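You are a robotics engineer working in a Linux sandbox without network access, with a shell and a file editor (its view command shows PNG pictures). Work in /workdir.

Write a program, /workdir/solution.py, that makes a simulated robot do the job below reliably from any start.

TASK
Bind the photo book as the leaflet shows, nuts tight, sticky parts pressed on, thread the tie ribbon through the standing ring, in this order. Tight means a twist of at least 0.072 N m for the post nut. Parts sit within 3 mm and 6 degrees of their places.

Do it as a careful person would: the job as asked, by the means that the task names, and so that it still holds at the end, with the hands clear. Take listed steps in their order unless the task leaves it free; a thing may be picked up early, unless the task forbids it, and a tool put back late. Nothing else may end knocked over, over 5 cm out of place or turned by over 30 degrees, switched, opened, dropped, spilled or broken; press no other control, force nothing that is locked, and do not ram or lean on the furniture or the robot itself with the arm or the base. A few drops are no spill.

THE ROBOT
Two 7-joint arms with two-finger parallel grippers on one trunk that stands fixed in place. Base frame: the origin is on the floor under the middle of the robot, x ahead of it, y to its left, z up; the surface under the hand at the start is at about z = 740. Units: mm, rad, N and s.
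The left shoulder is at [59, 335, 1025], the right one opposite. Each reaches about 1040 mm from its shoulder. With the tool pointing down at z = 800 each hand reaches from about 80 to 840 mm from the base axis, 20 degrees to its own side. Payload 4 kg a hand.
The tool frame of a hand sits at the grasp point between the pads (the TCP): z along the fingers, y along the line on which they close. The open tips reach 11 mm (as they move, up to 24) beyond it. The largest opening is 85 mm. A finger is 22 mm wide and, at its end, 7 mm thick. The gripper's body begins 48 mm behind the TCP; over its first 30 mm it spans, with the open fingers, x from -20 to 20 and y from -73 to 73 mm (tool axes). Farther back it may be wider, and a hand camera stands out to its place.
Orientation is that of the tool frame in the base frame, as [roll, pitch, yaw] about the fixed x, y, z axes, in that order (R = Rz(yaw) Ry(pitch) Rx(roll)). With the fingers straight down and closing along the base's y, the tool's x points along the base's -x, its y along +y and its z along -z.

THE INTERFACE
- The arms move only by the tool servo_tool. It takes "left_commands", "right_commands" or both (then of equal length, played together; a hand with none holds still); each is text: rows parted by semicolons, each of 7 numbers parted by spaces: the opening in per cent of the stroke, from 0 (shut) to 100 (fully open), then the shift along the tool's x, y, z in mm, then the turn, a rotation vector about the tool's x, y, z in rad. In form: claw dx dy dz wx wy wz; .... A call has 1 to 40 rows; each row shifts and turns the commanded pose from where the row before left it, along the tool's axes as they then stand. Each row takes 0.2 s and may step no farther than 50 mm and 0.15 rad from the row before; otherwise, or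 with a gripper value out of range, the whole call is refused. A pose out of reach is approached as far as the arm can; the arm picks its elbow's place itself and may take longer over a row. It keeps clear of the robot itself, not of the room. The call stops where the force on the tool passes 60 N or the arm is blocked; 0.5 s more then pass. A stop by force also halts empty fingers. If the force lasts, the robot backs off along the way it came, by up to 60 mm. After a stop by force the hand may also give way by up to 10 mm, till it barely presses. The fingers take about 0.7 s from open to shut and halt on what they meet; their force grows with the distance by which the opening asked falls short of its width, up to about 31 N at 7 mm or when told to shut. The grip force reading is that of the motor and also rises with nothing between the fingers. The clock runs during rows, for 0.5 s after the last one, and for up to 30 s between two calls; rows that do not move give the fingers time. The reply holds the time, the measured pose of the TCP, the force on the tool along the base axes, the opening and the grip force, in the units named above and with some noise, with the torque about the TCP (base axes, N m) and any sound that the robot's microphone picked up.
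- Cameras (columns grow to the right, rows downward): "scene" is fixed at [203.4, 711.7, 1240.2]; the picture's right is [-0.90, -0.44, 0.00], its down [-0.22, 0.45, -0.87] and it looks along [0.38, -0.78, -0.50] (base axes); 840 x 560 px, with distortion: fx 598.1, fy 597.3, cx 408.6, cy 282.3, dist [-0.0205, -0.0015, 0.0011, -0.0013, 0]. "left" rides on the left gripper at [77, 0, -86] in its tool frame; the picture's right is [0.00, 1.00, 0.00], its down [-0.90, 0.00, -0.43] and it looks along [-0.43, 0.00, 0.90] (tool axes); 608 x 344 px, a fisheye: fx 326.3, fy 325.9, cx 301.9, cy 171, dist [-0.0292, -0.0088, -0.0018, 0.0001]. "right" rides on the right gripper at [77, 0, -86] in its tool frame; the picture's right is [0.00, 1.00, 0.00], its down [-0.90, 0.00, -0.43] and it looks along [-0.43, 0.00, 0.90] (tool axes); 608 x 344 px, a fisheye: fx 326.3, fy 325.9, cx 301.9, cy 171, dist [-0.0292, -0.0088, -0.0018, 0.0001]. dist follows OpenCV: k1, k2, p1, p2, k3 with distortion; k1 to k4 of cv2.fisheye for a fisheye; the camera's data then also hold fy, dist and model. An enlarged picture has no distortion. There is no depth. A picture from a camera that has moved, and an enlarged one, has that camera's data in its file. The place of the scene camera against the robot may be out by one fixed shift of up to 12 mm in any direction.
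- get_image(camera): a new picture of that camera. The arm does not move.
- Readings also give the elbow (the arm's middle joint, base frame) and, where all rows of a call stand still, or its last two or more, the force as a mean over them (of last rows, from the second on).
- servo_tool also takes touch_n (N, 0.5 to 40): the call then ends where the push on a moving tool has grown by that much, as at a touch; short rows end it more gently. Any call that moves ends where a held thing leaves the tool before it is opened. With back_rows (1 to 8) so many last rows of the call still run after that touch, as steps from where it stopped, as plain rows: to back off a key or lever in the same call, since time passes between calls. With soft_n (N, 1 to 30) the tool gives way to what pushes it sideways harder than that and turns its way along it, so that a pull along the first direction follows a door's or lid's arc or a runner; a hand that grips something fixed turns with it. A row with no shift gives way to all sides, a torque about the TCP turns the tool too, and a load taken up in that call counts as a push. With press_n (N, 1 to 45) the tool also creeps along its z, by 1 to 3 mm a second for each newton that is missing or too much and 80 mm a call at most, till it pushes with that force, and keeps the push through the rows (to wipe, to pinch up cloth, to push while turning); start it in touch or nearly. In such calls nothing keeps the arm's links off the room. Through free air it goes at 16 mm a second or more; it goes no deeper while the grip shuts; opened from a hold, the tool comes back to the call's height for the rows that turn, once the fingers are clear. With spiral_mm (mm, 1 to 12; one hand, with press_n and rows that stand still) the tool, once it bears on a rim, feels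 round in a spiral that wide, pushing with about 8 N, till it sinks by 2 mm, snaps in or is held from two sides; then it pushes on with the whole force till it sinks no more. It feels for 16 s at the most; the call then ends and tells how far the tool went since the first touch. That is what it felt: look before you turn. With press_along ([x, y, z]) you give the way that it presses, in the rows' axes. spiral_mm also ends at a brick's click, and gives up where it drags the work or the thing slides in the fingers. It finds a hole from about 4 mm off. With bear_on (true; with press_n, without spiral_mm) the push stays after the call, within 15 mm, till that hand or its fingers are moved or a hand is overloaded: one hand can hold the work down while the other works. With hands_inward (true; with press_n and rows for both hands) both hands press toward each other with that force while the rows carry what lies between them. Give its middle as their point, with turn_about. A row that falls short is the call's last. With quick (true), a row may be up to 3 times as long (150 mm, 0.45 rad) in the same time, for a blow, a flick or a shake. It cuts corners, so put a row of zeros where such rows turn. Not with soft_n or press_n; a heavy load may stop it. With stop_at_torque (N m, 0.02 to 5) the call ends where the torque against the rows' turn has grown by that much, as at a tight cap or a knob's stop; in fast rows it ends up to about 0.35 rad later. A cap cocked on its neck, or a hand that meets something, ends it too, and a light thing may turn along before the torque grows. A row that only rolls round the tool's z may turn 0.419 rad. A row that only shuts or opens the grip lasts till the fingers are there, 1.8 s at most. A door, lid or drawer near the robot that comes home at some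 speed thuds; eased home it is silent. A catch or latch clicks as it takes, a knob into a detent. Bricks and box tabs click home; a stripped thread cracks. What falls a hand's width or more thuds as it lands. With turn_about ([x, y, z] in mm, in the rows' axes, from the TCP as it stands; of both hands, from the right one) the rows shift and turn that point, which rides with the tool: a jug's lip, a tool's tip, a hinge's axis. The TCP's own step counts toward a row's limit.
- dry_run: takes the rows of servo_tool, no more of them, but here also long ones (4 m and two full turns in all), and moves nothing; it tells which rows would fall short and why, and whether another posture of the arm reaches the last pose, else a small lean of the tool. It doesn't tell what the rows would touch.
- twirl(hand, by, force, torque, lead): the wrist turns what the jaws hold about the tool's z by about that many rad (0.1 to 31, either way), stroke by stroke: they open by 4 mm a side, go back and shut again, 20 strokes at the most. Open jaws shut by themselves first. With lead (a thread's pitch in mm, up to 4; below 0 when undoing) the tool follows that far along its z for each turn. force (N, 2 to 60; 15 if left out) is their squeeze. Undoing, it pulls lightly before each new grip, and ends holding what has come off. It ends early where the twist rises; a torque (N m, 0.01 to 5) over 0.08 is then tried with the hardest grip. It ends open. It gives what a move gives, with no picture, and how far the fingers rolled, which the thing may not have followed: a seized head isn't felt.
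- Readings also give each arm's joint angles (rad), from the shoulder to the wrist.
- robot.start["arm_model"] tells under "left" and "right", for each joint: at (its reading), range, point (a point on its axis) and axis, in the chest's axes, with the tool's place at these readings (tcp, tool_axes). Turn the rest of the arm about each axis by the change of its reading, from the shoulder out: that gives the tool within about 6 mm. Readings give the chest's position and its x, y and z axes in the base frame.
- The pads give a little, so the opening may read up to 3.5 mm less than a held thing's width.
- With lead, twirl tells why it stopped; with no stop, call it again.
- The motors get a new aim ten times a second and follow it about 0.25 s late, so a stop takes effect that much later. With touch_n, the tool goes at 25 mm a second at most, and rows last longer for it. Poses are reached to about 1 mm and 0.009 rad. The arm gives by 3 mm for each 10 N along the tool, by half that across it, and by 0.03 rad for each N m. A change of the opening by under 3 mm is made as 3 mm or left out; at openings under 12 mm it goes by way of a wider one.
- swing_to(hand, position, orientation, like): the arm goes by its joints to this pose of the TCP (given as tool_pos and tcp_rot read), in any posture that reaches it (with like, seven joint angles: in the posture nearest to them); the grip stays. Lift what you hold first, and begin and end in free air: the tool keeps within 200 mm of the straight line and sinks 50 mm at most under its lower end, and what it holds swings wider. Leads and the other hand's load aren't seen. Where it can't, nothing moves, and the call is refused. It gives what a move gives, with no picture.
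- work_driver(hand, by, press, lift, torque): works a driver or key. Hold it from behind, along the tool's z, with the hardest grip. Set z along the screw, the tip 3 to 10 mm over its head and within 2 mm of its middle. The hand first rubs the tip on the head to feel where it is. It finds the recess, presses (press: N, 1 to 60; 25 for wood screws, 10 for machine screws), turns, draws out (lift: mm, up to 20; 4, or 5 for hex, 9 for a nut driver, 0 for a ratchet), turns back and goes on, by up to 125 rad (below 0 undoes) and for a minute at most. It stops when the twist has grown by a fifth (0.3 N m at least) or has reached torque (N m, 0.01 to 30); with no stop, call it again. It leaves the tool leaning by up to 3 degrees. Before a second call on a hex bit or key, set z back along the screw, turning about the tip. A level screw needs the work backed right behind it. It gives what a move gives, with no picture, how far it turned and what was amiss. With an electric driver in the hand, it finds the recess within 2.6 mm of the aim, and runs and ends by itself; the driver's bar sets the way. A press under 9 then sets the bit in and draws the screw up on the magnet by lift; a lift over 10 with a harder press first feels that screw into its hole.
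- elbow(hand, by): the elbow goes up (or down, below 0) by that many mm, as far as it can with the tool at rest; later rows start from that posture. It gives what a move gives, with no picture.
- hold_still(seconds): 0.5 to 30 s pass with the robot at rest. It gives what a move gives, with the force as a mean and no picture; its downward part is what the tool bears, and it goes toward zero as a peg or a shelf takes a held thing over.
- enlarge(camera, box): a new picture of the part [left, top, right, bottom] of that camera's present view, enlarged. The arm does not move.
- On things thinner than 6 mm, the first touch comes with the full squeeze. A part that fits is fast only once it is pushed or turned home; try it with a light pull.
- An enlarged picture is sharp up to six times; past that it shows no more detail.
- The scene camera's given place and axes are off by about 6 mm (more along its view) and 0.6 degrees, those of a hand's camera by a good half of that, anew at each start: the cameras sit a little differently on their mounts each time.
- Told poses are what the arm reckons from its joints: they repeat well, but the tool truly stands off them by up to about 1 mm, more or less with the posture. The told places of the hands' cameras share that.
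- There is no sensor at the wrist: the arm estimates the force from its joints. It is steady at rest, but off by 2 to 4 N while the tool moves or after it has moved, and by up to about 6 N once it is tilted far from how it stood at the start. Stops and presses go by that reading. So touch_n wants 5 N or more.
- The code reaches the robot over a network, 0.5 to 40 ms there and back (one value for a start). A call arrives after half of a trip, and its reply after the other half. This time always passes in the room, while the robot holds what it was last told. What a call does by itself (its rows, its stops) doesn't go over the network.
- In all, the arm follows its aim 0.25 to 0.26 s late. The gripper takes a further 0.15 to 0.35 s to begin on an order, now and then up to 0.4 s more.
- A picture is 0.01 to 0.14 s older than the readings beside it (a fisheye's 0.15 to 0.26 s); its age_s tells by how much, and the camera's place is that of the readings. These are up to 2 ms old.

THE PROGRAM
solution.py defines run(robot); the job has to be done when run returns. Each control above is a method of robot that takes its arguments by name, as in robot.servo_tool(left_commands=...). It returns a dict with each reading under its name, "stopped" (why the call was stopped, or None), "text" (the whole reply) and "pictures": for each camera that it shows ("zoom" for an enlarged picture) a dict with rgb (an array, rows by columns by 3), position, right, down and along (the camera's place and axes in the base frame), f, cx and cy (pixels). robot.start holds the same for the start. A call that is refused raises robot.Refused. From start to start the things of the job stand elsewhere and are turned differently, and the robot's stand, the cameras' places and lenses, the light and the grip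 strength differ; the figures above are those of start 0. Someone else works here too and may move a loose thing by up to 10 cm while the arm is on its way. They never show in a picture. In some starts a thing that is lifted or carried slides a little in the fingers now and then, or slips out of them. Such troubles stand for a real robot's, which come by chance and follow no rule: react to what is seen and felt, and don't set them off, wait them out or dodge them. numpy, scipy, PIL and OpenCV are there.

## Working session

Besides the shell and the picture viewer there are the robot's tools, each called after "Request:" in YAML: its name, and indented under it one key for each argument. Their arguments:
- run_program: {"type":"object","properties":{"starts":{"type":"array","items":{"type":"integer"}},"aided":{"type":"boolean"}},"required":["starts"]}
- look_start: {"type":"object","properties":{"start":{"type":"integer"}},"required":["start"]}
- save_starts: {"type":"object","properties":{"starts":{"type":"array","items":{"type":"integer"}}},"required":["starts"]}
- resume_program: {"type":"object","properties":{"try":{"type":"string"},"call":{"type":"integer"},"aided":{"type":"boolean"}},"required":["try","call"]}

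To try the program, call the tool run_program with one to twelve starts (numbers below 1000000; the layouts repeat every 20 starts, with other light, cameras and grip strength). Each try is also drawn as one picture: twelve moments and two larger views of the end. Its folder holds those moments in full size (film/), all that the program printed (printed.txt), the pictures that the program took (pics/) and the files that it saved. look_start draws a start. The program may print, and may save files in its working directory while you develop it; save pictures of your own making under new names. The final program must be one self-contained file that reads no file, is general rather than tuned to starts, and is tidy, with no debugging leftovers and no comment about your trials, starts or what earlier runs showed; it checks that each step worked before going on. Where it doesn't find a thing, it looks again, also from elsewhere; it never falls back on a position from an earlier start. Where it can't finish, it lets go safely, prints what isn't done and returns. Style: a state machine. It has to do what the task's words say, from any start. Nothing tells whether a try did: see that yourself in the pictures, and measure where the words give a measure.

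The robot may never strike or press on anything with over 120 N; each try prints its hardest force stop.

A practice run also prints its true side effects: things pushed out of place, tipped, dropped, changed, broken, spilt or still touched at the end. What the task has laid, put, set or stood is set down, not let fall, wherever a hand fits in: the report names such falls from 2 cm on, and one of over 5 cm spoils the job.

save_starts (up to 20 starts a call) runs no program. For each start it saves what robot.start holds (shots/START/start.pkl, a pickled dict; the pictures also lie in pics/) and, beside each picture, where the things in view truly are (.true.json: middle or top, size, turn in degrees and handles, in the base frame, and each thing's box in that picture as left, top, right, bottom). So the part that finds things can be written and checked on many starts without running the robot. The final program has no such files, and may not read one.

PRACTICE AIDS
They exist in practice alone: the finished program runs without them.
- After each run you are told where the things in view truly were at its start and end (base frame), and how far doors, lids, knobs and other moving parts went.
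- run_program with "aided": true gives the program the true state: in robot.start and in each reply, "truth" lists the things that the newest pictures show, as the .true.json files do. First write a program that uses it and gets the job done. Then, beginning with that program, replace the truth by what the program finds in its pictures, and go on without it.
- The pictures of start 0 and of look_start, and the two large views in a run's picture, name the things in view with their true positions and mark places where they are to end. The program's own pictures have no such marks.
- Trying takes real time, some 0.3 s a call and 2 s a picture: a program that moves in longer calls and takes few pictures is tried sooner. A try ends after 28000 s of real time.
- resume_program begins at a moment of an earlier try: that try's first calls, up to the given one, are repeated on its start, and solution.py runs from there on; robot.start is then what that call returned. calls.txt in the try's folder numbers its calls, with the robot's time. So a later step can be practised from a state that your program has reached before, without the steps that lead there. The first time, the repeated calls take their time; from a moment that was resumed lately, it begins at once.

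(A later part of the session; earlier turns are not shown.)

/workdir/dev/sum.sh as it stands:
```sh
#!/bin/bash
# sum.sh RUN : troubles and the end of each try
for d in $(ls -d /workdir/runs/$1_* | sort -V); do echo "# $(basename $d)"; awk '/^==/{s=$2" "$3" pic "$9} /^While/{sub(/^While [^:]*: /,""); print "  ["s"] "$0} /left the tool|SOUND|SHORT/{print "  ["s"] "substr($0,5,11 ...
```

Request:
run_program:
  starts: [15,35,55,75,20,22,25,28,29,52,54,37]

```text
start 15: the program ran to its end; ended at 310 s after 181 calls; force stops 0; side effects: none; picture: runs/053_start15/film.png
truly, at the start (base frame, mm): green cover tag middle [552.0, -337.0, 756.0], turned -90.0 degrees; back cover middle [523.0, -363.0, 772.0], turned -134.0 degrees; blue photo page middle [561.0, 205.0, 756.0], turned -94.0 degrees; spacer strip middle [635.0, -154.0, 755.0], turned -90.0 degrees; yellow photo page middle [648.0, 333.0, 756.0], turned -91.0 degrees; spacer strip middle [635.0, -202.0, 755.0], turned -90.0 degrees; purple photo page middle [478.0, 208.0, 756.0], turned -90.0 degrees; spacer strip middle [635.0, -250.0, 755.0], turned -90.0 degrees; orange photo page middle [644.0, 203.0, 756.0], turned -93.0 degrees; spacer strip middle [635.0, -298.0, 755.0], turned -90.0 degrees; teal photo page middle [482.0, 338.0, 756.0], turned -91.0 degrees; spacer strip middle [635.0, -346.0, 755.0], turned -90.0 degrees; front cover middle [565.0, 335.0, 755.0], turned -92.0 degrees; white cover tag middle [469.0, -165.0, 755.0], turned -90.0 degrees; heart sticker middle [470.0, -242.0, 756.0], turned -90.0 degrees; standing ring middle [642.0, -205.0, 767.0], turned -144.0 degrees
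truly, at the end (base frame, mm): green cover tag middle [552.0, -337.0, 755.0], turned -90.0 degrees; back cover middle [525.0, 40.0, 771.0], turned -90.0 degrees; blue photo page middle [561.0, 205.0, 756.0], turned -94.0 degrees; spacer strip middle [635.0, -154.0, 755.0], turned -90.0 degrees; yellow photo page middle [648.0, 333.0, 756.0], turned -91.0 degrees; spacer strip middle [637.0, -202.0, 755.0], turned -90.0 degrees; purple photo page middle [478.0, 208.0, 756.0], turned -90.0 degrees; spacer strip middle [635.0, -250.0, 755.0], turned -90.0 degrees; orange photo page middle [644.0, 203.0, 756.0], turned -93.0 degrees; spacer strip middle [635.0, -298.0, 755.0], turned -90.0 degrees; teal photo page middle [482.0, 338.0, 756.0], turned -91.0 degrees; spacer strip middle [635.0, -346.0, 755.0], turned -90.0 degrees; front cover middle [565.0, 335.0, 755.0], turned -92.0 degrees; white cover tag middle [469.0, -165.0, 755.0], turned -90.0 degrees; heart sticker middle [470.0, -242.0, 756.0], turned -90.0 degrees; standing ring middle [533.0, -37.0, 762.0], turned 180.0 degrees

start 35: the program ran to its end; ended at 309 s after 181 calls; force stops 0; side effects: none; picture: runs/053_start35/film.png
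truly, at the start (base frame, mm): green cover tag middle [552.0, -337.0, 756.0], turned -90.0 degrees; back cover middle [523.0, -363.0, 772.0], turned -134.0 degrees; blue photo page middle [561.0, 205.0, 756.0], turned -94.0 degrees; spacer strip middle [635.0, -154.0, 755.0], turned -90.0 degrees; yellow photo page middle [648.0, 333.0, 756.0], turned -91.0 degrees; spacer strip middle [635.0, -202.0, 755.0], turned -90.0 degrees; purple photo page middle [478.0, 208.0, 756.0], turned -90.0 degrees; spacer strip middle [635.0, -250.0, 755.0], turned -90.0 degrees; orange photo page middle [644.0, 203.0, 756.0], turned -93.0 degrees; spacer strip middle [635.0, -298.0, 755.0], turned -90.0 degrees; teal photo page middle [482.0, 338.0, 756.0], turned -91.0 degrees; spacer strip middle [635.0, -346.0, 755.0], turned -90.0 degrees; front cover middle [565.0, 335.0, 755.0], turned -92.0 degrees; white cover tag middle [469.0, -165.0, 755.0], turned -90.0 degrees; heart sticker middle [470.0, -242.0, 756.0], turned -90.0 degrees; standing ring middle [642.0, -205.0, 767.0], turned -144.0 degrees
truly, at the end (base frame, mm): green cover tag middle [552.0, -337.0, 755.0], turned -90.0 degrees; back cover middle [525.0, 40.0, 771.0], turned -91.0 degrees; blue photo page middle [561.0, 205.0, 756.0], turned -94.0 degrees; spacer strip middle [635.0, -154.0, 755.0], turned -90.0 degrees; yellow photo page middle [648.0, 333.0, 756.0], turned -91.0 degrees; spacer strip middle [529.0, -30.0, 755.0], turned -124.0 degrees; purple photo page middle [478.0, 208.0, 756.0], turned -90.0 degrees; spacer strip middle [635.0, -250.0, 755.0], turned -90.0 degrees; orange photo page middle [644.0, 203.0, 756.0], turned -93.0 degrees; spacer strip middle [635.0, -298.0, 755.0],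 turned -90.0 degrees; teal photo page middle [482.0, 338.0, 756.0], turned -91.0 degrees; spacer strip middle [635.0, -346.0, 755.0], turned -90.0 degrees; front cover middle [565.0, 335.0, 755.0], turned -92.0 degrees; white cover tag middle [469.0, -165.0, 755.0], turned -90.0 degrees; heart sticker middle [470.0, -242.0, 756.0], turned -90.0 degrees; standing ring middle [533.0, -37.0, 766.0], turned -179.0 degrees

start 55: the program ran to its end; ended at 380 s after 222 calls; force stops 0; side effects: none; picture: runs/053_start55/film.png
truly, at the start (base frame, mm): green cover tag middle [552.0, -337.0, 756.0], turned -90.0 degrees; back cover middle [523.0, -363.0, 772.0], turned -134.0 degrees; blue photo page middle [561.0, 205.0, 756.0], turned -94.0 degrees; spacer strip middle [635.0, -154.0, 755.0], turned -90.0 degrees; yellow photo page middle [648.0, 333.0, 756.0], turned -91.0 degrees; spacer strip middle [635.0, -202.0, 755.0], turned -90.0 degrees; purple photo page middle [478.0, 208.0, 756.0], turned -90.0 degrees; spacer strip middle [635.0, -250.0, 755.0], turned -90.0 degrees; orange photo page middle [644.0, 203.0, 756.0], turned -93.0 degrees; spacer strip middle [635.0, -298.0, 755.0], turned -90.0 degrees; teal photo page middle [482.0, 338.0, 756.0], turned -91.0 degrees; spacer strip middle [635.0, -346.0, 755.0], turned -90.0 degrees; front cover middle [565.0, 335.0, 755.0], turned -92.0 degrees; white cover tag middle [469.0, -165.0, 755.0], turned -90.0 degrees; heart sticker middle [470.0, -242.0, 756.0], turned -90.0 degrees; standing ring middle [642.0, -205.0, 767.0], turned -144.0 degrees
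truly, at the end (base frame, mm): green cover tag middle [552.0, -337.0, 755.0], turned -90.0 degrees; back cover middle [526.0, 41.0, 771.0], turned -90.0 degrees; blue photo page middle [561.0, 205.0, 756.0], turned -94.0 degrees; spacer strip middle [635.0, -154.0, 755.0], turned -90.0 degrees; yellow photo page middle [648.0, 333.0, 756.0], turned -91.0 degrees; spacer strip middle [529.0, -31.0, 755.0], turned -126.0 degrees; purple photo page middle [478.0, 208.0, 756.0], turned -90.0 degrees; spacer strip middle [635.0, -250.0, 755.0], turned -90.0 degrees; orange photo page middle [644.0, 203.0, 756.0], turned -93.0 degrees; spacer strip middle [635.0, -298.0, 755.0], turned -90.0 degrees; teal photo page middle [482.0, 338.0, 756.0], turned -91.0 degrees; spacer strip middle [635.0, -346.0, 755.0], turned -90.0 degrees; front cover middle [565.0, 335.0, 755.0], turned -92.0 degrees; white cover tag middle [469.0, -165.0, 755.0], turned -90.0 degrees; heart sticker middle [470.0, -242.0, 756.0], turned -90.0 degrees; standing ring middle [532.0, -38.0, 766.0], turned 178.0 degrees

start 75: the program ran to its end; ended at 534 s after 309 calls; force stops 0; side effects: none; picture: runs/053_start75/film.png
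truly, at the start (base frame, mm): green cover tag middle [552.0, -337.0, 756.0], turned -90.0 degrees; back cover middle [523.0, -363.0, 772.0], turned -134.0 degrees; blue photo page middle [561.0, 205.0, 756.0], turned -94.0 degrees; spacer strip middle [635.0, -154.0, 755.0], turned -90.0 degrees; yellow photo page middle [648.0, 333.0, 756.0], turned -91.0 degrees; spacer strip middle [635.0, -202.0, 755.0], turned -90.0 degrees; purple photo page middle [478.0, 208.0, 756.0], turned -90.0 degrees; spacer strip middle [635.0, -250.0, 755.0], turned -90.0 degrees; orange photo page middle [644.0, 203.0, 756.0], turned -93.0 degrees; spacer strip middle [635.0, -298.0, 755.0], turned -90.0 degrees; teal photo page middle [482.0, 338.0, 756.0], turned -91.0 degrees; spacer strip middle [635.0, -346.0, 755.0], turned -90.0 degrees; front cover middle [565.0, 335.0, 755.0], turned -92.0 degrees; white cover tag middle [469.0, -165.0, 755.0], turned -90.0 degrees; heart sticker middle [470.0, -242.0, 756.0], turned -90.0 degrees; standing ring middle [642.0, -205.0, 767.0], turned -144.0 degrees
truly, at the end (base frame, mm): green cover tag middle [524.0, 75.0, 753.0], turned -41.0 degrees; back cover middle [525.0, 40.0, 772.0], turned -90.0 degrees; blue photo page middle [561.0, 205.0, 756.0], turned -94.0 degrees; spacer strip middle [635.0, -154.0, 755.0], turned -90.0 degrees; yellow photo page middle [648.0, 333.0, 756.0], turned -91.0 degrees; spacer strip middle [527.0, -30.0, 756.0], turned -126.0 degrees; purple photo page middle [478.0, 208.0, 756.0], turned -90.0 degrees; spacer strip middle [635.0, -250.0, 755.0], turned -90.0 degrees; orange photo page middle [644.0, 203.0, 756.0], turned -93.0 degrees; spacer strip middle [635.0, -298.0, 755.0], turned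 -90.0 degrees; teal photo page middle [482.0, 338.0, 756.0], turned -91.0 degrees; spacer strip middle [635.0, -346.0, 755.0], turned -90.0 degrees; front cover middle [565.0, 335.0, 755.0], turned -92.0 degrees; white cover tag middle [469.0, -165.0, 755.0], turned -90.0 degrees; heart sticker middle [470.0, -242.0, 756.0], turned -90.0 degrees; standing ring middle [531.0, -37.0, 767.0], turned 180.0 degrees

start 20: the program ran to its end; ended at 2155 s after 1084 calls; force stops 0; side effects: none; picture: runs/053_start20/film.png
truly, at the start (base frame, mm): green cover tag middle [432.0, -393.0, 763.0], turned -88.0 degrees; back cover middle [407.0, -430.0, 771.0], turned 132.0 degrees; blue photo page middle [443.0, 150.0, 756.0], turned -92.0 degrees; spacer strip middle [514.0, -208.0, 755.0], turned -89.0 degrees; yellow photo page middle [527.0, 279.0, 756.0], turned -89.0 degrees; spacer strip middle [515.0, -256.0, 755.0], turned -89.0 degrees; purple photo page middle [360.0, 151.0, 756.0], turned -88.0 degrees; spacer strip middle [515.0, -304.0, 755.0], turned -89.0 degrees; orange photo page middle [526.0, 149.0, 756.0], turned -91.0 degrees; spacer strip middle [516.0, -352.0, 755.0], turned -89.0 degrees; teal photo page middle [361.0, 281.0, 756.0], turned -89.0 degrees; spacer strip middle [516.0, -400.0, 755.0], turned -91.0 degrees; front cover middle [444.0, 280.0, 755.0], turned -90.0 degrees; white cover tag middle [348.0, -220.0, 755.0], turned -89.0 degrees; heart sticker middle [350.0, -297.0, 756.0], turned -89.0 degrees; standing ring middle [507.0, -439.0, 754.0], turned 33.0 degrees
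truly, at the end (base frame, mm): green cover tag middle [535.0, -96.0, 789.0], turned -87.0 degrees; back cover middle [535.0, -45.0, 809.0], turned -90.0 degrees; blue photo page middle [535.0, -45.0, 795.0], turned -90.0 degrees; spacer strip middle [535.0, -1.0, 796.0], turned -90.0 degrees; yellow photo page middle [535.0, -44.0, 800.0], turned -91.0 degrees; spacer strip middle [535.0, 0.0, 801.0], turned -91.0 degrees; purple photo page middle [535.0, -44.0, 805.0], turned -91.0 degrees; spacer strip middle [534.0, 0.0, 806.0], turned -91.0 degrees; orange photo page middle [535.0, -45.0, 810.0], turned -91.0 degrees; spacer strip middle [534.0, 0.0, 811.0], turned -91.0 degrees; teal photo page middle [534.0, -44.0, 815.0], turned -91.0 degrees; spacer strip middle [535.0, 0.0, 816.0], turned -90.0 degrees; front cover middle [535.0, -44.0, 819.0], turned -90.0 degrees; white cover tag middle [534.0, -88.0, 822.0], turned -90.0 degrees; heart sticker middle [533.0, -32.0, 823.0], turned -89.0 degrees; standing ring middle [535.0, -78.0, 833.0], turned 91.0 degrees

start 22: the program ran to its end; ended at 2030 s after 1021 calls; force stops 0; side effects: none; picture: runs/053_start22/film.png
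truly, at the start (base frame, mm): green cover tag middle [597.0, -372.0, 755.0], turned -91.0 degrees; back cover middle [600.0, -217.0, 773.0], turned -91.0 degrees; blue photo page middle [605.0, 140.0, 756.0], turned -94.0 degrees; spacer strip middle [683.0, -191.0, 755.0], turned -91.0 degrees; yellow photo page middle [692.0, 268.0, 756.0], turned -91.0 degrees; spacer strip middle [682.0, -239.0, 755.0], turned -91.0 degrees; purple photo page middle [522.0, 142.0, 756.0], turned -90.0 degrees; spacer strip middle [681.0, -287.0, 755.0], turned -91.0 degrees; orange photo page middle [688.0, 138.0, 756.0], turned -93.0 degrees; spacer strip middle [680.0, -335.0, 755.0], turned -91.0 degrees; teal photo page middle [526.0, 272.0, 756.0], turned -91.0 degrees; spacer strip middle [679.0, -383.0, 755.0], turned -91.0 degrees; front cover middle [609.0, 270.0, 755.0], turned -92.0 degrees; white cover tag middle [517.0, -198.0, 755.0], turned -91.0 degrees; heart sticker middle [516.0, -275.0, 756.0], turned -91.0 degrees; standing ring middle [537.0, -423.0, 753.0], turned -179.0 degrees
truly, at the end (base frame, mm): green cover tag middle [685.0, -90.0, 789.0], turned -90.0 degrees; back cover middle [686.0, -44.0, 809.0], turned -90.0 degrees; blue photo page middle [686.0, -44.0, 795.0], turned -90.0 degrees; spacer strip middle [686.0, 0.0, 796.0], turned -90.0 degrees; yellow photo page middle [686.0, -44.0, 800.0], turned -90.0 degrees; spacer strip middle [686.0, -1.0, 801.0], turned -90.0 degrees; purple photo page middle [686.0, -45.0, 805.0], turned -89.0 degrees; spacer strip middle [686.0, -1.0, 806.0], turned -89.0 degrees; orange photo page middle [686.0, -45.0, 810.0], turned -90.0 degrees; spacer strip middle [686.0, 0.0, 811.0], turned -90.0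 degrees; teal photo page middle [686.0, -44.0, 815.0], turned -90.0 degrees; spacer strip middle [685.0, 0.0, 816.0], turned -90.0 degrees; front cover middle [686.0, -44.0, 819.0], turned -90.0 degrees; white cover tag middle [685.0, -89.0, 822.0], turned -90.0 degrees; heart sticker middle [685.0, -32.0, 823.0], turned -90.0 degrees; standing ring middle [685.0, -78.0, 833.0], turned -91.0 degrees

start 25: the program ran to its end; ended at 2738 s after 1442 calls; force stops 0; side effects: none; picture: runs/053_start25/film.png
truly, at the start (base frame, mm): green cover tag middle [552.0, -437.0, 755.0], turned -90.0 degrees; back cover middle [552.0, -282.0, 773.0], turned -90.0 degrees; blue photo page middle [540.0, 82.0, 756.0], turned -92.0 degrees; spacer strip middle [635.0, -254.0, 755.0], turned -90.0 degrees; yellow photo page middle [622.0, 213.0, 756.0], turned -89.0 degrees; spacer strip middle [635.0, -302.0, 755.0], turned -90.0 degrees; purple photo page middle [457.0, 82.0, 756.0], turned -88.0 degrees; spacer strip middle [635.0, -350.0, 755.0], turned -90.0 degrees; orange photo page middle [623.0, 83.0, 756.0], turned -91.0 degrees; spacer strip middle [635.0, -398.0, 755.0], turned -90.0 degrees; teal photo page middle [456.0, 212.0, 756.0], turned -89.0 degrees; spacer strip middle [635.0, -446.0, 755.0], turned -90.0 degrees; front cover middle [539.0, 212.0, 755.0], turned -90.0 degrees; white cover tag middle [469.0, -265.0, 755.0], turned -90.0 degrees; heart sticker middle [470.0, -342.0, 756.0], turned -90.0 degrees; standing ring middle [471.0, -311.0, 760.0], turned 2.0 degrees
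truly, at the end (base frame, mm): green cover tag middle [635.0, -143.0, 789.0], turned -90.0 degrees; back cover middle [635.0, -96.0, 809.0], turned -90.0 degrees; blue photo page middle [635.0, -97.0, 795.0], turned -90.0 degrees; spacer strip middle [635.0, -53.0, 796.0], turned -90.0 degrees; yellow photo page middle [635.0, -96.0, 800.0], turned -90.0 degrees; spacer strip middle [635.0, -52.0, 801.0], turned -90.0 degrees; purple photo page middle [635.0, -96.0, 805.0], turned -90.0 degrees; spacer strip middle [634.0, -52.0, 806.0], turned -90.0 degrees; orange photo page middle [634.0, -96.0, 810.0], turned -90.0 degrees; spacer strip middle [634.0, -53.0, 811.0], turned -89.0 degrees; teal photo page middle [634.0, -96.0, 815.0], turned -91.0 degrees; spacer strip middle [634.0, -52.0, 816.0], turned -90.0 degrees; front cover middle [634.0, -95.0, 819.0], turned -90.0 degrees; white cover tag middle [634.0, -141.0, 822.0], turned -90.0 degrees; heart sticker middle [633.0, -84.0, 823.0], turned -89.0 degrees; standing ring middle [634.0, -131.0, 833.0], turned 90.0 degrees

start 28: the program ran to its end; ended at 2044 s after 977 calls; force stops 0; side effects: none; picture: runs/053_start28/film.png
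truly, at the start (base frame, mm): green cover tag middle [602.0, -287.0, 755.0], turned -90.0 degrees; back cover middle [510.0, -116.0, 775.0], turned 82.0 degrees; blue photo page middle [584.0, 266.0, 756.0], turned -92.0 degrees; spacer strip middle [685.0, -104.0, 755.0], turned -90.0 degrees; yellow photo page middle [666.0, 396.0, 756.0], turned -89.0 degrees; spacer strip middle [685.0, -152.0, 755.0], turned -90.0 degrees; purple photo page middle [501.0, 265.0, 756.0], turned -88.0 degrees; spacer strip middle [685.0, -200.0, 755.0], turned -90.0 degrees; orange photo page middle [667.0, 266.0, 756.0], turned -91.0 degrees; spacer strip middle [685.0, -248.0, 755.0], turned -90.0 degrees; teal photo page middle [500.0, 395.0, 756.0], turned -89.0 degrees; spacer strip middle [685.0, -296.0, 755.0], turned -90.0 degrees; front cover middle [583.0, 396.0, 755.0], turned -90.0 degrees; heart sticker middle [520.0, -192.0, 756.0], turned -90.0 degrees; standing ring middle [546.0, -204.0, 756.0], turned -109.0 degrees; post nut middle [521.0, -337.0, 748.0], turned 61.0 degrees
truly, at the end (base frame, mm): green cover tag middle [685.0, 8.0, 789.0], turned -89.0 degrees; back cover middle [685.0, 54.0, 809.0], turned -90.0 degrees; blue photo page middle [686.0, 54.0, 795.0], turned -90.0 degrees; spacer strip middle [685.0, 98.0, 796.0], turned -90.0 degrees; yellow photo page middle [684.0, 53.0, 800.0], turned -90.0 degrees; spacer strip middle [685.0, 98.0, 801.0], turned -89.0 degrees; purple photo page middle [686.0, 53.0, 805.0], turned -89.0 degrees; spacer strip middle [685.0, 97.0, 806.0], turned -89.0 degrees; orange photo page middle [685.0, 54.0, 810.0], turned -90.0 degrees; spacer strip middle [684.0, 98.0, 811.0], turned -89.0 degrees; teal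 photo page middle [685.0, 54.0, 815.0], turned -89.0 degrees; spacer strip middle [684.0, 99.0, 816.0], turned -89.0 degrees; front cover middle [685.0, 54.0, 819.0], turned -89.0 degrees; white cover tag middle [521.0, -115.0, 755.0], turned -89.0 degrees; heart sticker middle [541.0, -189.0, 752.0], turned -77.0 degrees; standing ring middle [583.0, 12.0, 762.0], turned 180.0 degrees

start 29: the program ran to its end; ended at 3274 s after 1767 calls; force stops 0; side effects: none; picture: runs/053_start29/film.png
truly, at the start (base frame, mm): green cover tag middle [484.0, -377.0, 760.0], turned -89.0 degrees; back cover middle [499.0, -426.0, 770.0], turned 97.0 degrees; blue photo page middle [497.0, 165.0, 756.0], turned -91.0 degrees; spacer strip middle [562.0, -191.0, 755.0], turned -89.0 degrees; yellow photo page middle [577.0, 297.0, 756.0], turned -88.0 degrees; spacer strip middle [563.0, -239.0, 755.0], turned -89.0 degrees; purple photo page middle [414.0, 163.0, 756.0], turned -87.0 degrees; spacer strip middle [564.0, -287.0, 755.0], turned -89.0 degrees; orange photo page middle [580.0, 167.0, 756.0], turned -90.0 degrees; spacer strip middle [565.0, -335.0, 755.0], turned -89.0 degrees; teal photo page middle [411.0, 293.0, 756.0], turned -88.0 degrees; spacer strip middle [566.0, -383.0, 755.0], turned -89.0 degrees; front cover middle [494.0, 295.0, 755.0], turned -89.0 degrees; white cover tag middle [396.0, -206.0, 755.0], turned -89.0 degrees; heart sticker middle [399.0, -283.0, 756.0], turned -89.0 degrees; standing ring middle [508.0, -189.0, 760.0], turned 172.0 degrees
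truly, at the end (base frame, mm): green cover tag middle [585.0, -92.0, 789.0], turned -88.0 degrees; back cover middle [586.0, -44.0, 809.0], turned -90.0 degrees; blue photo page middle [586.0, -44.0, 795.0], turned -90.0 degrees; spacer strip middle [586.0, 0.0, 796.0], turned -90.0 degrees; yellow photo page middle [586.0, -45.0, 800.0], turned -91.0 degrees; spacer strip middle [586.0, 0.0, 801.0], turned -90.0 degrees; purple photo page middle [586.0, -44.0, 805.0], turned -89.0 degrees; spacer strip middle [587.0, 0.0, 806.0], turned -89.0 degrees; orange photo page middle [586.0, -44.0, 810.0], turned -90.0 degrees; spacer strip middle [585.0, 0.0, 811.0], turned -90.0 degrees; teal photo page middle [586.0, -44.0, 815.0], turned -90.0 degrees; spacer strip middle [586.0, 1.0, 816.0], turned -90.0 degrees; front cover middle [586.0, -43.0, 819.0], turned -90.0 degrees; white cover tag middle [585.0, -88.0, 822.0], turned -90.0 degrees; heart sticker middle [586.0, -32.0, 823.0], turned -90.0 degrees; standing ring middle [587.0, -82.0, 833.0], turned 93.0 degrees

start 52: the program ran to its end; ended at 655 s after 335 calls; force stops 0; side effects: none; picture: runs/053_start52/film.png
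truly, at the start (base frame, mm): green cover tag middle [398.0, -376.0, 755.0], turned -87.0 degrees; back cover middle [391.0, -221.0, 773.0], turned -87.0 degrees; blue photo page middle [400.0, 190.0, 756.0], turned -90.0 degrees; spacer strip middle [473.0, -190.0, 755.0], turned -87.0 degrees; yellow photo page middle [478.0, 323.0, 756.0], turned -87.0 degrees; spacer strip middle [475.0, -238.0, 755.0], turned -87.0 degrees; purple photo page middle [318.0, 187.0, 756.0], turned -86.0 degrees; spacer strip middle [477.0, -285.0, 755.0], turned -87.0 degrees; orange photo page middle [483.0, 193.0, 756.0], turned -89.0 degrees; spacer strip middle [479.0, -333.0, 755.0], turned -87.0 degrees; teal photo page middle [313.0, 317.0, 756.0], turned -87.0 degrees; spacer strip middle [481.0, -381.0, 755.0], turned -87.0 degrees; front cover middle [396.0, 320.0, 755.0], turned -88.0 degrees; white cover tag middle [308.0, -208.0, 755.0], turned -87.0 degrees; heart sticker middle [312.0, -285.0, 756.0], turned -87.0 degrees; standing ring middle [350.0, -398.0, 756.0], turned -14.0 degrees
truly, at the end (base frame, mm): green cover tag middle [398.0, -376.0, 755.0], turned -87.0 degrees; back cover middle [375.0, -10.0, 771.0], turned -90.0 degrees; blue photo page middle [400.0, 190.0, 756.0], turned -90.0 degrees; spacer strip middle [473.0, -190.0, 755.0], turned -87.0 degrees; yellow photo page middle [478.0, 323.0, 756.0], turned -87.0 degrees; spacer strip middle [475.0, -238.0, 755.0], turned -87.0 degrees; purple photo page middle [318.0, 187.0, 756.0], turned -86.0 degrees; spacer strip middle [477.0, -285.0, 755.0], turned -87.0 degrees; orange photo page middle [483.0, 193.0, 756.0], turned -89.0 degrees; spacer strip middle [479.0, -333.0, 755.0],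 turned -87.0 degrees; teal photo page middle [313.0, 317.0, 756.0], turned -87.0 degrees; spacer strip middle [481.0, -381.0, 755.0], turned -87.0 degrees; front cover middle [396.0, 320.0, 755.0], turned -88.0 degrees; white cover tag middle [308.0, -208.0, 755.0], turned -87.0 degrees; heart sticker middle [312.0, -285.0, 756.0], turned -87.0 degrees; standing ring middle [382.0, -86.0, 762.0], turned 0.0 degrees

start 54: the program ran to its end; ended at 1965 s after 931 calls; force stops 0; side effects: none; picture: runs/053_start54/film.png
truly, at the start (base frame, mm): green cover tag middle [398.0, -454.0, 755.0], turned -90.0 degrees; back cover middle [306.0, -280.0, 775.0], turned -62.0 degrees; blue photo page middle [393.0, 141.0, 756.0], turned -95.0 degrees; spacer strip middle [481.0, -272.0, 755.0], turned -90.0 degrees; yellow photo page middle [482.0, 266.0, 756.0], turned -92.0 degrees; spacer strip middle [481.0, -320.0, 755.0], turned -90.0 degrees; purple photo page middle [310.0, 145.0, 756.0], turned -91.0 degrees; spacer strip middle [481.0, -368.0, 755.0], turned -90.0 degrees; orange photo page middle [476.0, 137.0, 756.0], turned -94.0 degrees; spacer strip middle [481.0, -416.0, 755.0], turned -90.0 degrees; teal photo page middle [317.0, 275.0, 756.0], turned -92.0 degrees; spacer strip middle [481.0, -464.0, 755.0], turned -90.0 degrees; front cover middle [399.0, 271.0, 755.0], turned -93.0 degrees; white cover tag middle [315.0, -282.0, 755.0], turned -90.0 degrees; heart sticker middle [316.0, -359.0, 756.0], turned -90.0 degrees; standing ring middle [391.0, -271.0, 761.0], turned -160.0 degrees
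truly, at the end (base frame, mm): green cover tag middle [485.0, -140.0, 789.0], turned -90.0 degrees; back cover middle [485.0, -95.0, 809.0], turned -90.0 degrees; blue photo page middle [485.0, -95.0, 795.0], turned -90.0 degrees; spacer strip middle [485.0, -51.0, 796.0], turned -90.0 degrees; yellow photo page middle [486.0, -94.0, 800.0], turned -90.0 degrees; spacer strip middle [485.0, -51.0, 801.0], turned -90.0 degrees; purple photo page middle [485.0, -94.0, 805.0], turned -90.0 degrees; spacer strip middle [484.0, -50.0, 806.0], turned -90.0 degrees; orange photo page middle [485.0, -94.0, 810.0], turned -90.0 degrees; spacer strip middle [484.0, -50.0, 811.0], turned -90.0 degrees; teal photo page middle [485.0, -94.0, 815.0], turned -91.0 degrees; spacer strip middle [484.0, -50.0, 816.0], turned -90.0 degrees; front cover middle [484.0, -94.0, 819.0], turned -90.0 degrees; white cover tag middle [315.0, -282.0, 755.0], turned -90.0 degrees; heart sticker middle [316.0, -359.0, 756.0], turned -90.0 degrees; standing ring middle [381.0, -134.0, 762.0], turned 0.0 degrees

start 37: the program ran to its end; ended at 2127 s after 1052 calls; force stops 0; side effects: none; picture: runs/053_start37/film.png
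truly, at the start (base frame, mm): green cover tag middle [580.0, -326.0, 755.0], turned -93.0 degrees; back cover middle [589.0, -171.0, 773.0], turned -93.0 degrees; blue photo page middle [600.0, 206.0, 756.0], turned -97.0 degrees; spacer strip middle [673.0, -148.0, 755.0], turned -93.0 degrees; yellow photo page middle [695.0, 328.0, 756.0], turned -94.0 degrees; spacer strip middle [670.0, -196.0, 755.0], turned -93.0 degrees; purple photo page middle [517.0, 214.0, 756.0], turned -93.0 degrees; spacer strip middle [668.0, -244.0, 755.0], turned -93.0 degrees; orange photo page middle [682.0, 198.0, 756.0], turned -96.0 degrees; spacer strip middle [665.0, -292.0, 755.0], turned -93.0 degrees; teal photo page middle [529.0, 344.0, 756.0], turned -94.0 degrees; spacer strip middle [662.0, -339.0, 755.0], turned -89.0 degrees; front cover middle [612.0, 336.0, 755.0], turned -95.0 degrees; white cover tag middle [507.0, -150.0, 755.0], turned -93.0 degrees; heart sticker middle [503.0, -227.0, 756.0], turned -93.0 degrees; standing ring middle [661.0, -389.0, 750.0], turned 171.0 degrees
truly, at the end (base frame, mm): green cover tag middle [686.0, -41.0, 791.0], turned -90.0 degrees; back cover middle [686.0, 5.0, 810.0], turned -90.0 degrees; blue photo page middle [686.0, 4.0, 797.0], turned -90.0 degrees; spacer strip middle [686.0, 48.0, 797.0], turned -90.0 degrees; yellow photo page middle [686.0, 4.0, 802.0], turned -91.0 degrees; spacer strip middle [687.0, 48.0, 802.0], turned -91.0 degrees; purple photo page middle [686.0, 4.0, 807.0], turned -90.0 degrees; spacer strip middle [687.0, 49.0, 806.0], turned -90.0 degrees; orange photo page middle [686.0, 4.0, 812.0], turned -90.0 degrees; spacer strip middle [686.0, 49.0, 811.0], turned -90.0 degrees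; teal photo page middle [686.0, 5.0, 816.0], turned -90.0 degrees; spacer strip middle [686.0, 50.0, 816.0], turned -91.0 degrees; front cover middle [686.0, 6.0, 820.0], turned -90.0 degrees; white cover tag middle [494.0, -149.0, 755.0], turned -93.0 degrees; heart sticker middle [501.0, -227.0, 754.0], turned -93.0 degrees; standing ring middle [583.0, -37.0, 762.0], turned 179.0 degrees
```

```bash
cd /workdir; dev/sum.sh 053; for s in 15 20 22 25 28 29 52 54 37; do echo "## $s: $(grep '^==' runs/053_start$s/out.txt | awk '{printf "%s@%s(%d) ", substr($3,1,6), substr($NF,1,5), $7}')"; done
```

```text
# 053_start15
  END DONE (last 4 PARK_NUT pic 36)
# 053_start20
  [11 SHEET pic 65] STOP play/go/move/carry stopped in row 4 (left hand): the held thing left the tool; the commanded pose is now 
  [11 SHEET pic 65] the left arm was stopped on its way.
  [14 SHEET pic 79] STOP play/go/move/take stopped in row 4 (left hand): the held thing left the tool; the commanded pose is now t
  [14 SHEET pic 79] the left arm was stopped on its way.
  [21 SHEET pic 109] STOP play/go/move/take stopped in row 6 (left hand): the held thing left the tool; the commanded pose is now t
  [21 SHEET pic 109] the left arm was stopped on its way.
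  END DONE (last 31 RIBBON pic 144)
# 053_start22
  END DONE (last 28 RIBBON pic 129)
# 053_start25
  [7 BACK_COVER pic 50] the back cover has shifted in the fingers.
  [17 SHEET pic 92] STOP play/go/move/carry stopped in row 4 (right hand): the held thing left the tool; the commanded pose is now
  [17 SHEET pic 92] the right arm was stopped on its way.
  [30 RIBBON pic 139] the ribbon does not run well through the standing ring.
  [31 RIBBON pic 149] the ribbon's end has not come through the standing ring.
  [32 RIBBON pic 161] no end of the ribbon can be got hold of.
  [33 RIBBON pic 170] the ribbon does not run well through the standing ring.
  [34 RIBBON pic 186] no end of the ribbon can be got hold of.
  [35 RIBBON pic 195] no end of the ribbon can be got hold of.
  END GIVEN_UP (last 35 RIBBON pic 195)
# 053_start28
  [25 HEART pic 112] the jaws have not closed on the heart.
  [26 HEART pic 115] STOP play/wait/jaws/take stopped in row 1 (right hand): the held thing left the tool; the commanded pose is no
  [26 HEART pic 115] the jaws have not closed on the heart.
  [27 HEART pic 121] the jaws have not closed on the heart.
  [28 HEART pic 127] the jaws have not closed on the heart.
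  [29 HEART pic 133] the jaws have not closed on the heart.
  [30 HEART pic 139] the jaws have not closed on the heart.
  END GIVEN_UP (last 30 HEART pic 139)
# 053_start29
  [28 RIBBON pic 126] STOP play/go/pinch_up/pinch_up stopped in row 6 (right hand): the held thing left the tool; the commanded pose
  [28 RIBBON pic 126] the ribbon does not run well through the standing ring.
  [29 RIBBON pic 144] no end of the ribbon can be got hold of.
  [30 RIBBON pic 159] no end of the ribbon can be got hold of.
  [31 RIBBON pic 174] the ribbon does not run well through the standing ring.
  [32 RIBBON pic 186] no end of the ribbon can be got hold of.
  END DONE (last 33 RIBBON pic 207)
# 053_start35
  END DONE (last 4 PARK_NUT pic 36)
# 053_start37
  [5 PARK_NUT pic 36] STOP play/go/move/carry stopped in row 16 (right hand): the held thing left the tool; the commanded pose is no
  [5 PARK_NUT pic 36] the right arm was stopped on its way.
  [26 HEART pic 121] the jaws have not closed on the heart.
  [27 HEART pic 124] the jaws have not closed on the heart.
  [28 HEART pic 130] the jaws have not closed on the heart.
  [29 HEART pic 136] the jaws have not closed on the heart.
  [30 HEART pic 142] the jaws have not closed on the heart.
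  [31 HEART pic 148] the jaws have not closed on the heart.
  END GIVEN_UP (last 31 HEART pic 148)
# 053_start52
  [5 PARK_NUT pic 36] the nut lies out of reach.
  [6 PARK_NUT pic 40] the nut lies out of reach.
  [7 PARK_NUT pic 44] the nut lies out of reach.
  [8 PARK_NUT pic 48] the nut lies out of reach.
  [9 PARK_NUT pic 52] the nut lies out of reach.
  [10 PARK_NUT pic 56] the nut lies out of reach.
  END GIVEN_UP (last 10 PARK_NUT pic 56)
# 053_start54
  [25 HEART pic 112] the heart lies out of reach.
  [26 HEART pic 114] the heart lies out of reach.
  [27 HEART pic 120] the heart lies out of reach.
  [28 HEART pic 126] the heart lies out of reach.
  [29 HEART pic 132] the heart lies out of reach.
  [30 HEART pic 138] the heart lies out of reach.
  END GIVEN_UP (last 30 HEART pic 138)
# 053_start55
  [2 PARK_COVER pic 14] STOP swing/travel/carry/set_down stopped (right hand): the held thing left the tool; the commanded pose is now
  [2 PARK_COVER pic 14] SOUND swing/travel/carry/set_down heard: thud
  [2 PARK_COVER pic 14] the back cover has slipped from the fingers.
  END DONE (last 5 PARK_NUT pic 45)
# 053_start75
  [2 PARK_COVER pic 14] the back cover does not lie in its place.
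  [3 PARK_COVER pic 22] the back cover does not lie in its place.
  [4 PARK_COVER pic 30] the back cover does not lie in its place.
  END DONE (last 7 PARK_NUT pic 56)
## 15: FIND_J@18:47(0) CALIBR@18:47(11) PARK_C@18:48(99) PARK_R@18:49(180) PARK_N@18:51(298) 
## 20: FIND_J@18:46(0) CALIBR@18:46(11) PARK_C@18:47(101) PARK_R@18:49(184) PARK_N@18:50(301) PARK_N@18:51(406) GREEN_@18:52(513) BACK_C@18:53(560) PRESS_@18:54(613) SHEET@18:54(649) SHEET@18:55(691) SHEET@18:55(730) SHEET@18:56(753) SHEET@18:57(839) SHEET@18:58(879) SHEET@18:58(901) SHEET@18:59(985) SHEET@19:00(1025) SHEET@19:00(1064) SHEET@19:01(1103) SHEET@19:01(1144) SHEET@19:02(1185) SHEET@19:02(1207) SQUARE@19:04(1292) SET_NU@19:04(1315) TIGHTE@19:05(1341) SET_NU@19:11(1576) TIGHTE@19:11(1597) HEART@19:16(1832) WHITE_@19:17(1905) RING@19:18(1968) RIBBON@20:07(2045) 
## 22: FIND_J@18:46(0) CALIBR@18:46(10) PARK_C@18:47(97) PARK_R@18:48(170) PARK_N@18:49(287) PARK_N@18:51(390) GREEN_@18:52(515) BACK_C@18:53(561) PRESS_@18:53(592) SHEET@18:54(634) SHEET@18:54(674) SHEET@18:55(716) SHEET@18:56(760) SHEET@18:56(806) SHEET@18:57(847) SHEET@18:57(891) SHEET@18:58(934) SHEET@18:59(977) SHEET@18:59(1018) SHEET@19:00(1062) SQUARE@19:01(1103) SET_NU@19:01(1130) TIGHTE@19:02(1160) SET_NU@19:07(1397) TIGHTE@19:08(1417) HEART@19:13(1651) WHITE_@19:14(1728) RING@19:37(1835) RIBBON@19:48(1915) 
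## 25: FIND_J@18:46(0) CALIBR@18:46(11) PARK_C@18:48(121) PARK_R@18:49(195) PARK_N@18:50(317) PARK_N@18:51(420) GREEN_@18:53(549) BACK_C@18:53(595) BACK_C@18:54(636) PRESS_@18:55(743) SHEET@18:56(782) SHEET@18:56(822) SHEET@18:57(865) SHEET@18:58(906) SHEET@18:58(948) SHEET@18:59(988) SHEET@19:00(1029) SHEET@19:00(1068) SHEET@19:01(1095) SHEET@19:02(1174) SHEET@19:02(1215) SHEET@19:03(1261) SQUARE@19:04(1301) SET_NU@19:04(1325) TIGHTE@19:05(1347) SET_NU@19:11(1568) TIGHTE@19:11(1589) HEART@19:15(1811) WHITE_@19:16(1880) RING@19:17(1942) RIBBON@19:19(2020) RIBBON@19:21(2126) RIBBON@19:24(2225) RIBBON@19:26(2351) RIBBON@19:30(2537) RIBBON@19:32(2657) 
## 28: FIND_J@18:46(0) CALIBR@18:46(11) PARK_C@18:48(99) PARK_R@18:49(189) PARK_N@18:50(300) PARK_N@18:52(414) GREEN_@18:53(535) BACK_C@18:54(581) PRESS_@18:54(614) SHEET@18:55(658) SHEET@18:55(699) SHEET@18:56(741) SHEET@18:57(789) SHEET@18:57(832) SHEET@18:58(874) SHEET@18:59(918) SHEET@18:59(961) SHEET@19:00(1005) SHEET@19:01(1048) SHEET@19:01(1094) SQUARE@19:02(1137) SET_NU@19:02(1156) TIGHTE@19:03(1179) SET_NU@19:09(1415) TIGHTE@19:09(1436) HEART@19:14(1671) HEART@19:15(1702) HEART@19:15(1767) HEART@19:16(1835) HEART@19:17(1903) HEART@19:17(1971) 
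## 29: FIND_J@18:46(0) CALIBR@18:46(11) PARK_C@18:47(101) PARK_R@18:48(188) PARK_N@18:50(290) PARK_N@18:51(393) GREEN_@18:52(501) BACK_C@18:53(547) PRESS_@18:53(602) SHEET@18:54(637) SHEET@18:55(678) SHEET@18:55(717) SHEET@18:56(759) SHEET@18:56(799) SHEET@18:57(838) SHEET@18:58(878) SHEET@18:58(918) SHEET@18:59(960) SHEET@19:00(1001) SHEET@19:00(1041) SQUARE@19:01(1082) SET_NU@19:01(1104) TIGHTE@19:02(1131) SET_NU@19:08(1367) TIGHTE@19:08(1387) HEART@19:13(1622) WHITE_@19:15(1694) RING@19:16(1758) RIBBON@19:22(1836) RIBBON@19:47(2042) RIBBON@20:28(2333) RIBBON@21:20(2632) RIBBON@21:45(2760) RIBBON@22:56(3078) 
## 52: FIND_J@18:46(0) CALIBR@18:46(11) PARK_C@18:47(103) PARK_R@18:48(177) PARK_N@18:49(283) PARK_N@18:51(388) PARK_N@18:51(435) PARK_N@18:52(478) PARK_N@18:52(521) PARK_N@18:53(565) PARK_N@18:53(607) 
## 54: FIND_J@18:46(0) CALIBR@18:46(11) PARK_C@18:47(125) PARK_R@18:48(206) PARK_N@18:50(328) PARK_N@18:51(435) GREEN_@18:52(542) BACK_C@18:53(594) PRESS_@18:54(650) SHEET@18:54(685) SHEET@18:55(727) SHEET@18:55(767) SHEET@18:56(809) SHEET@18:57(849) SHEET@18:57(893) SHEET@18:58(935) SHEET@18:59(975) SHEET@18:59(1015) SHEET@19:00(1057) SHEET@19:01(1102) SQUARE@19:02(1143) SET_NU@19:02(1165) TIGHTE@19:02(1190) SET_NU@19:08(1412) TIGHTE@19:09(1432) HEART@19:13(1653) HEART@19:14(1669) HEART@19:14(1726) HEART@19:15(1785) HEART@19:16(1843) HEART@19:16(1902) 
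## 37: FIND_J@18:47(0) CALIBR@18:47(11) PARK_C@18:48(99) PARK_R@18:49(172) PARK_N@18:50(273) PARK_N@18:52(375) PARK_N@18:52(437) GREEN_@18:54(569) BACK_C@18:54(615) PRESS_@18:55(646) SHEET@18:55(688) SHEET@18:56(728) SHEET@18:57(768) SHEET@18:57(814) SHEET@18:58(855) SHEET@18:58(897) SHEET@18:59(939) SHEET@19:00(983) SHEET@19:00(1024) SHEET@19:01(1067) SHEET@19:02(1110) SQUARE@19:03(1161) SET_NU@19:03(1179) TIGHTE@19:03(1202) SET_NU@19:09(1438) TIGHTE@19:09(1459) HEART@19:14(1693) HEART@19:14(1724) HEART@19:15(1786) HEART@19:16(1853) HEART@19:16(1920) HEART@19:17(1984) 
```

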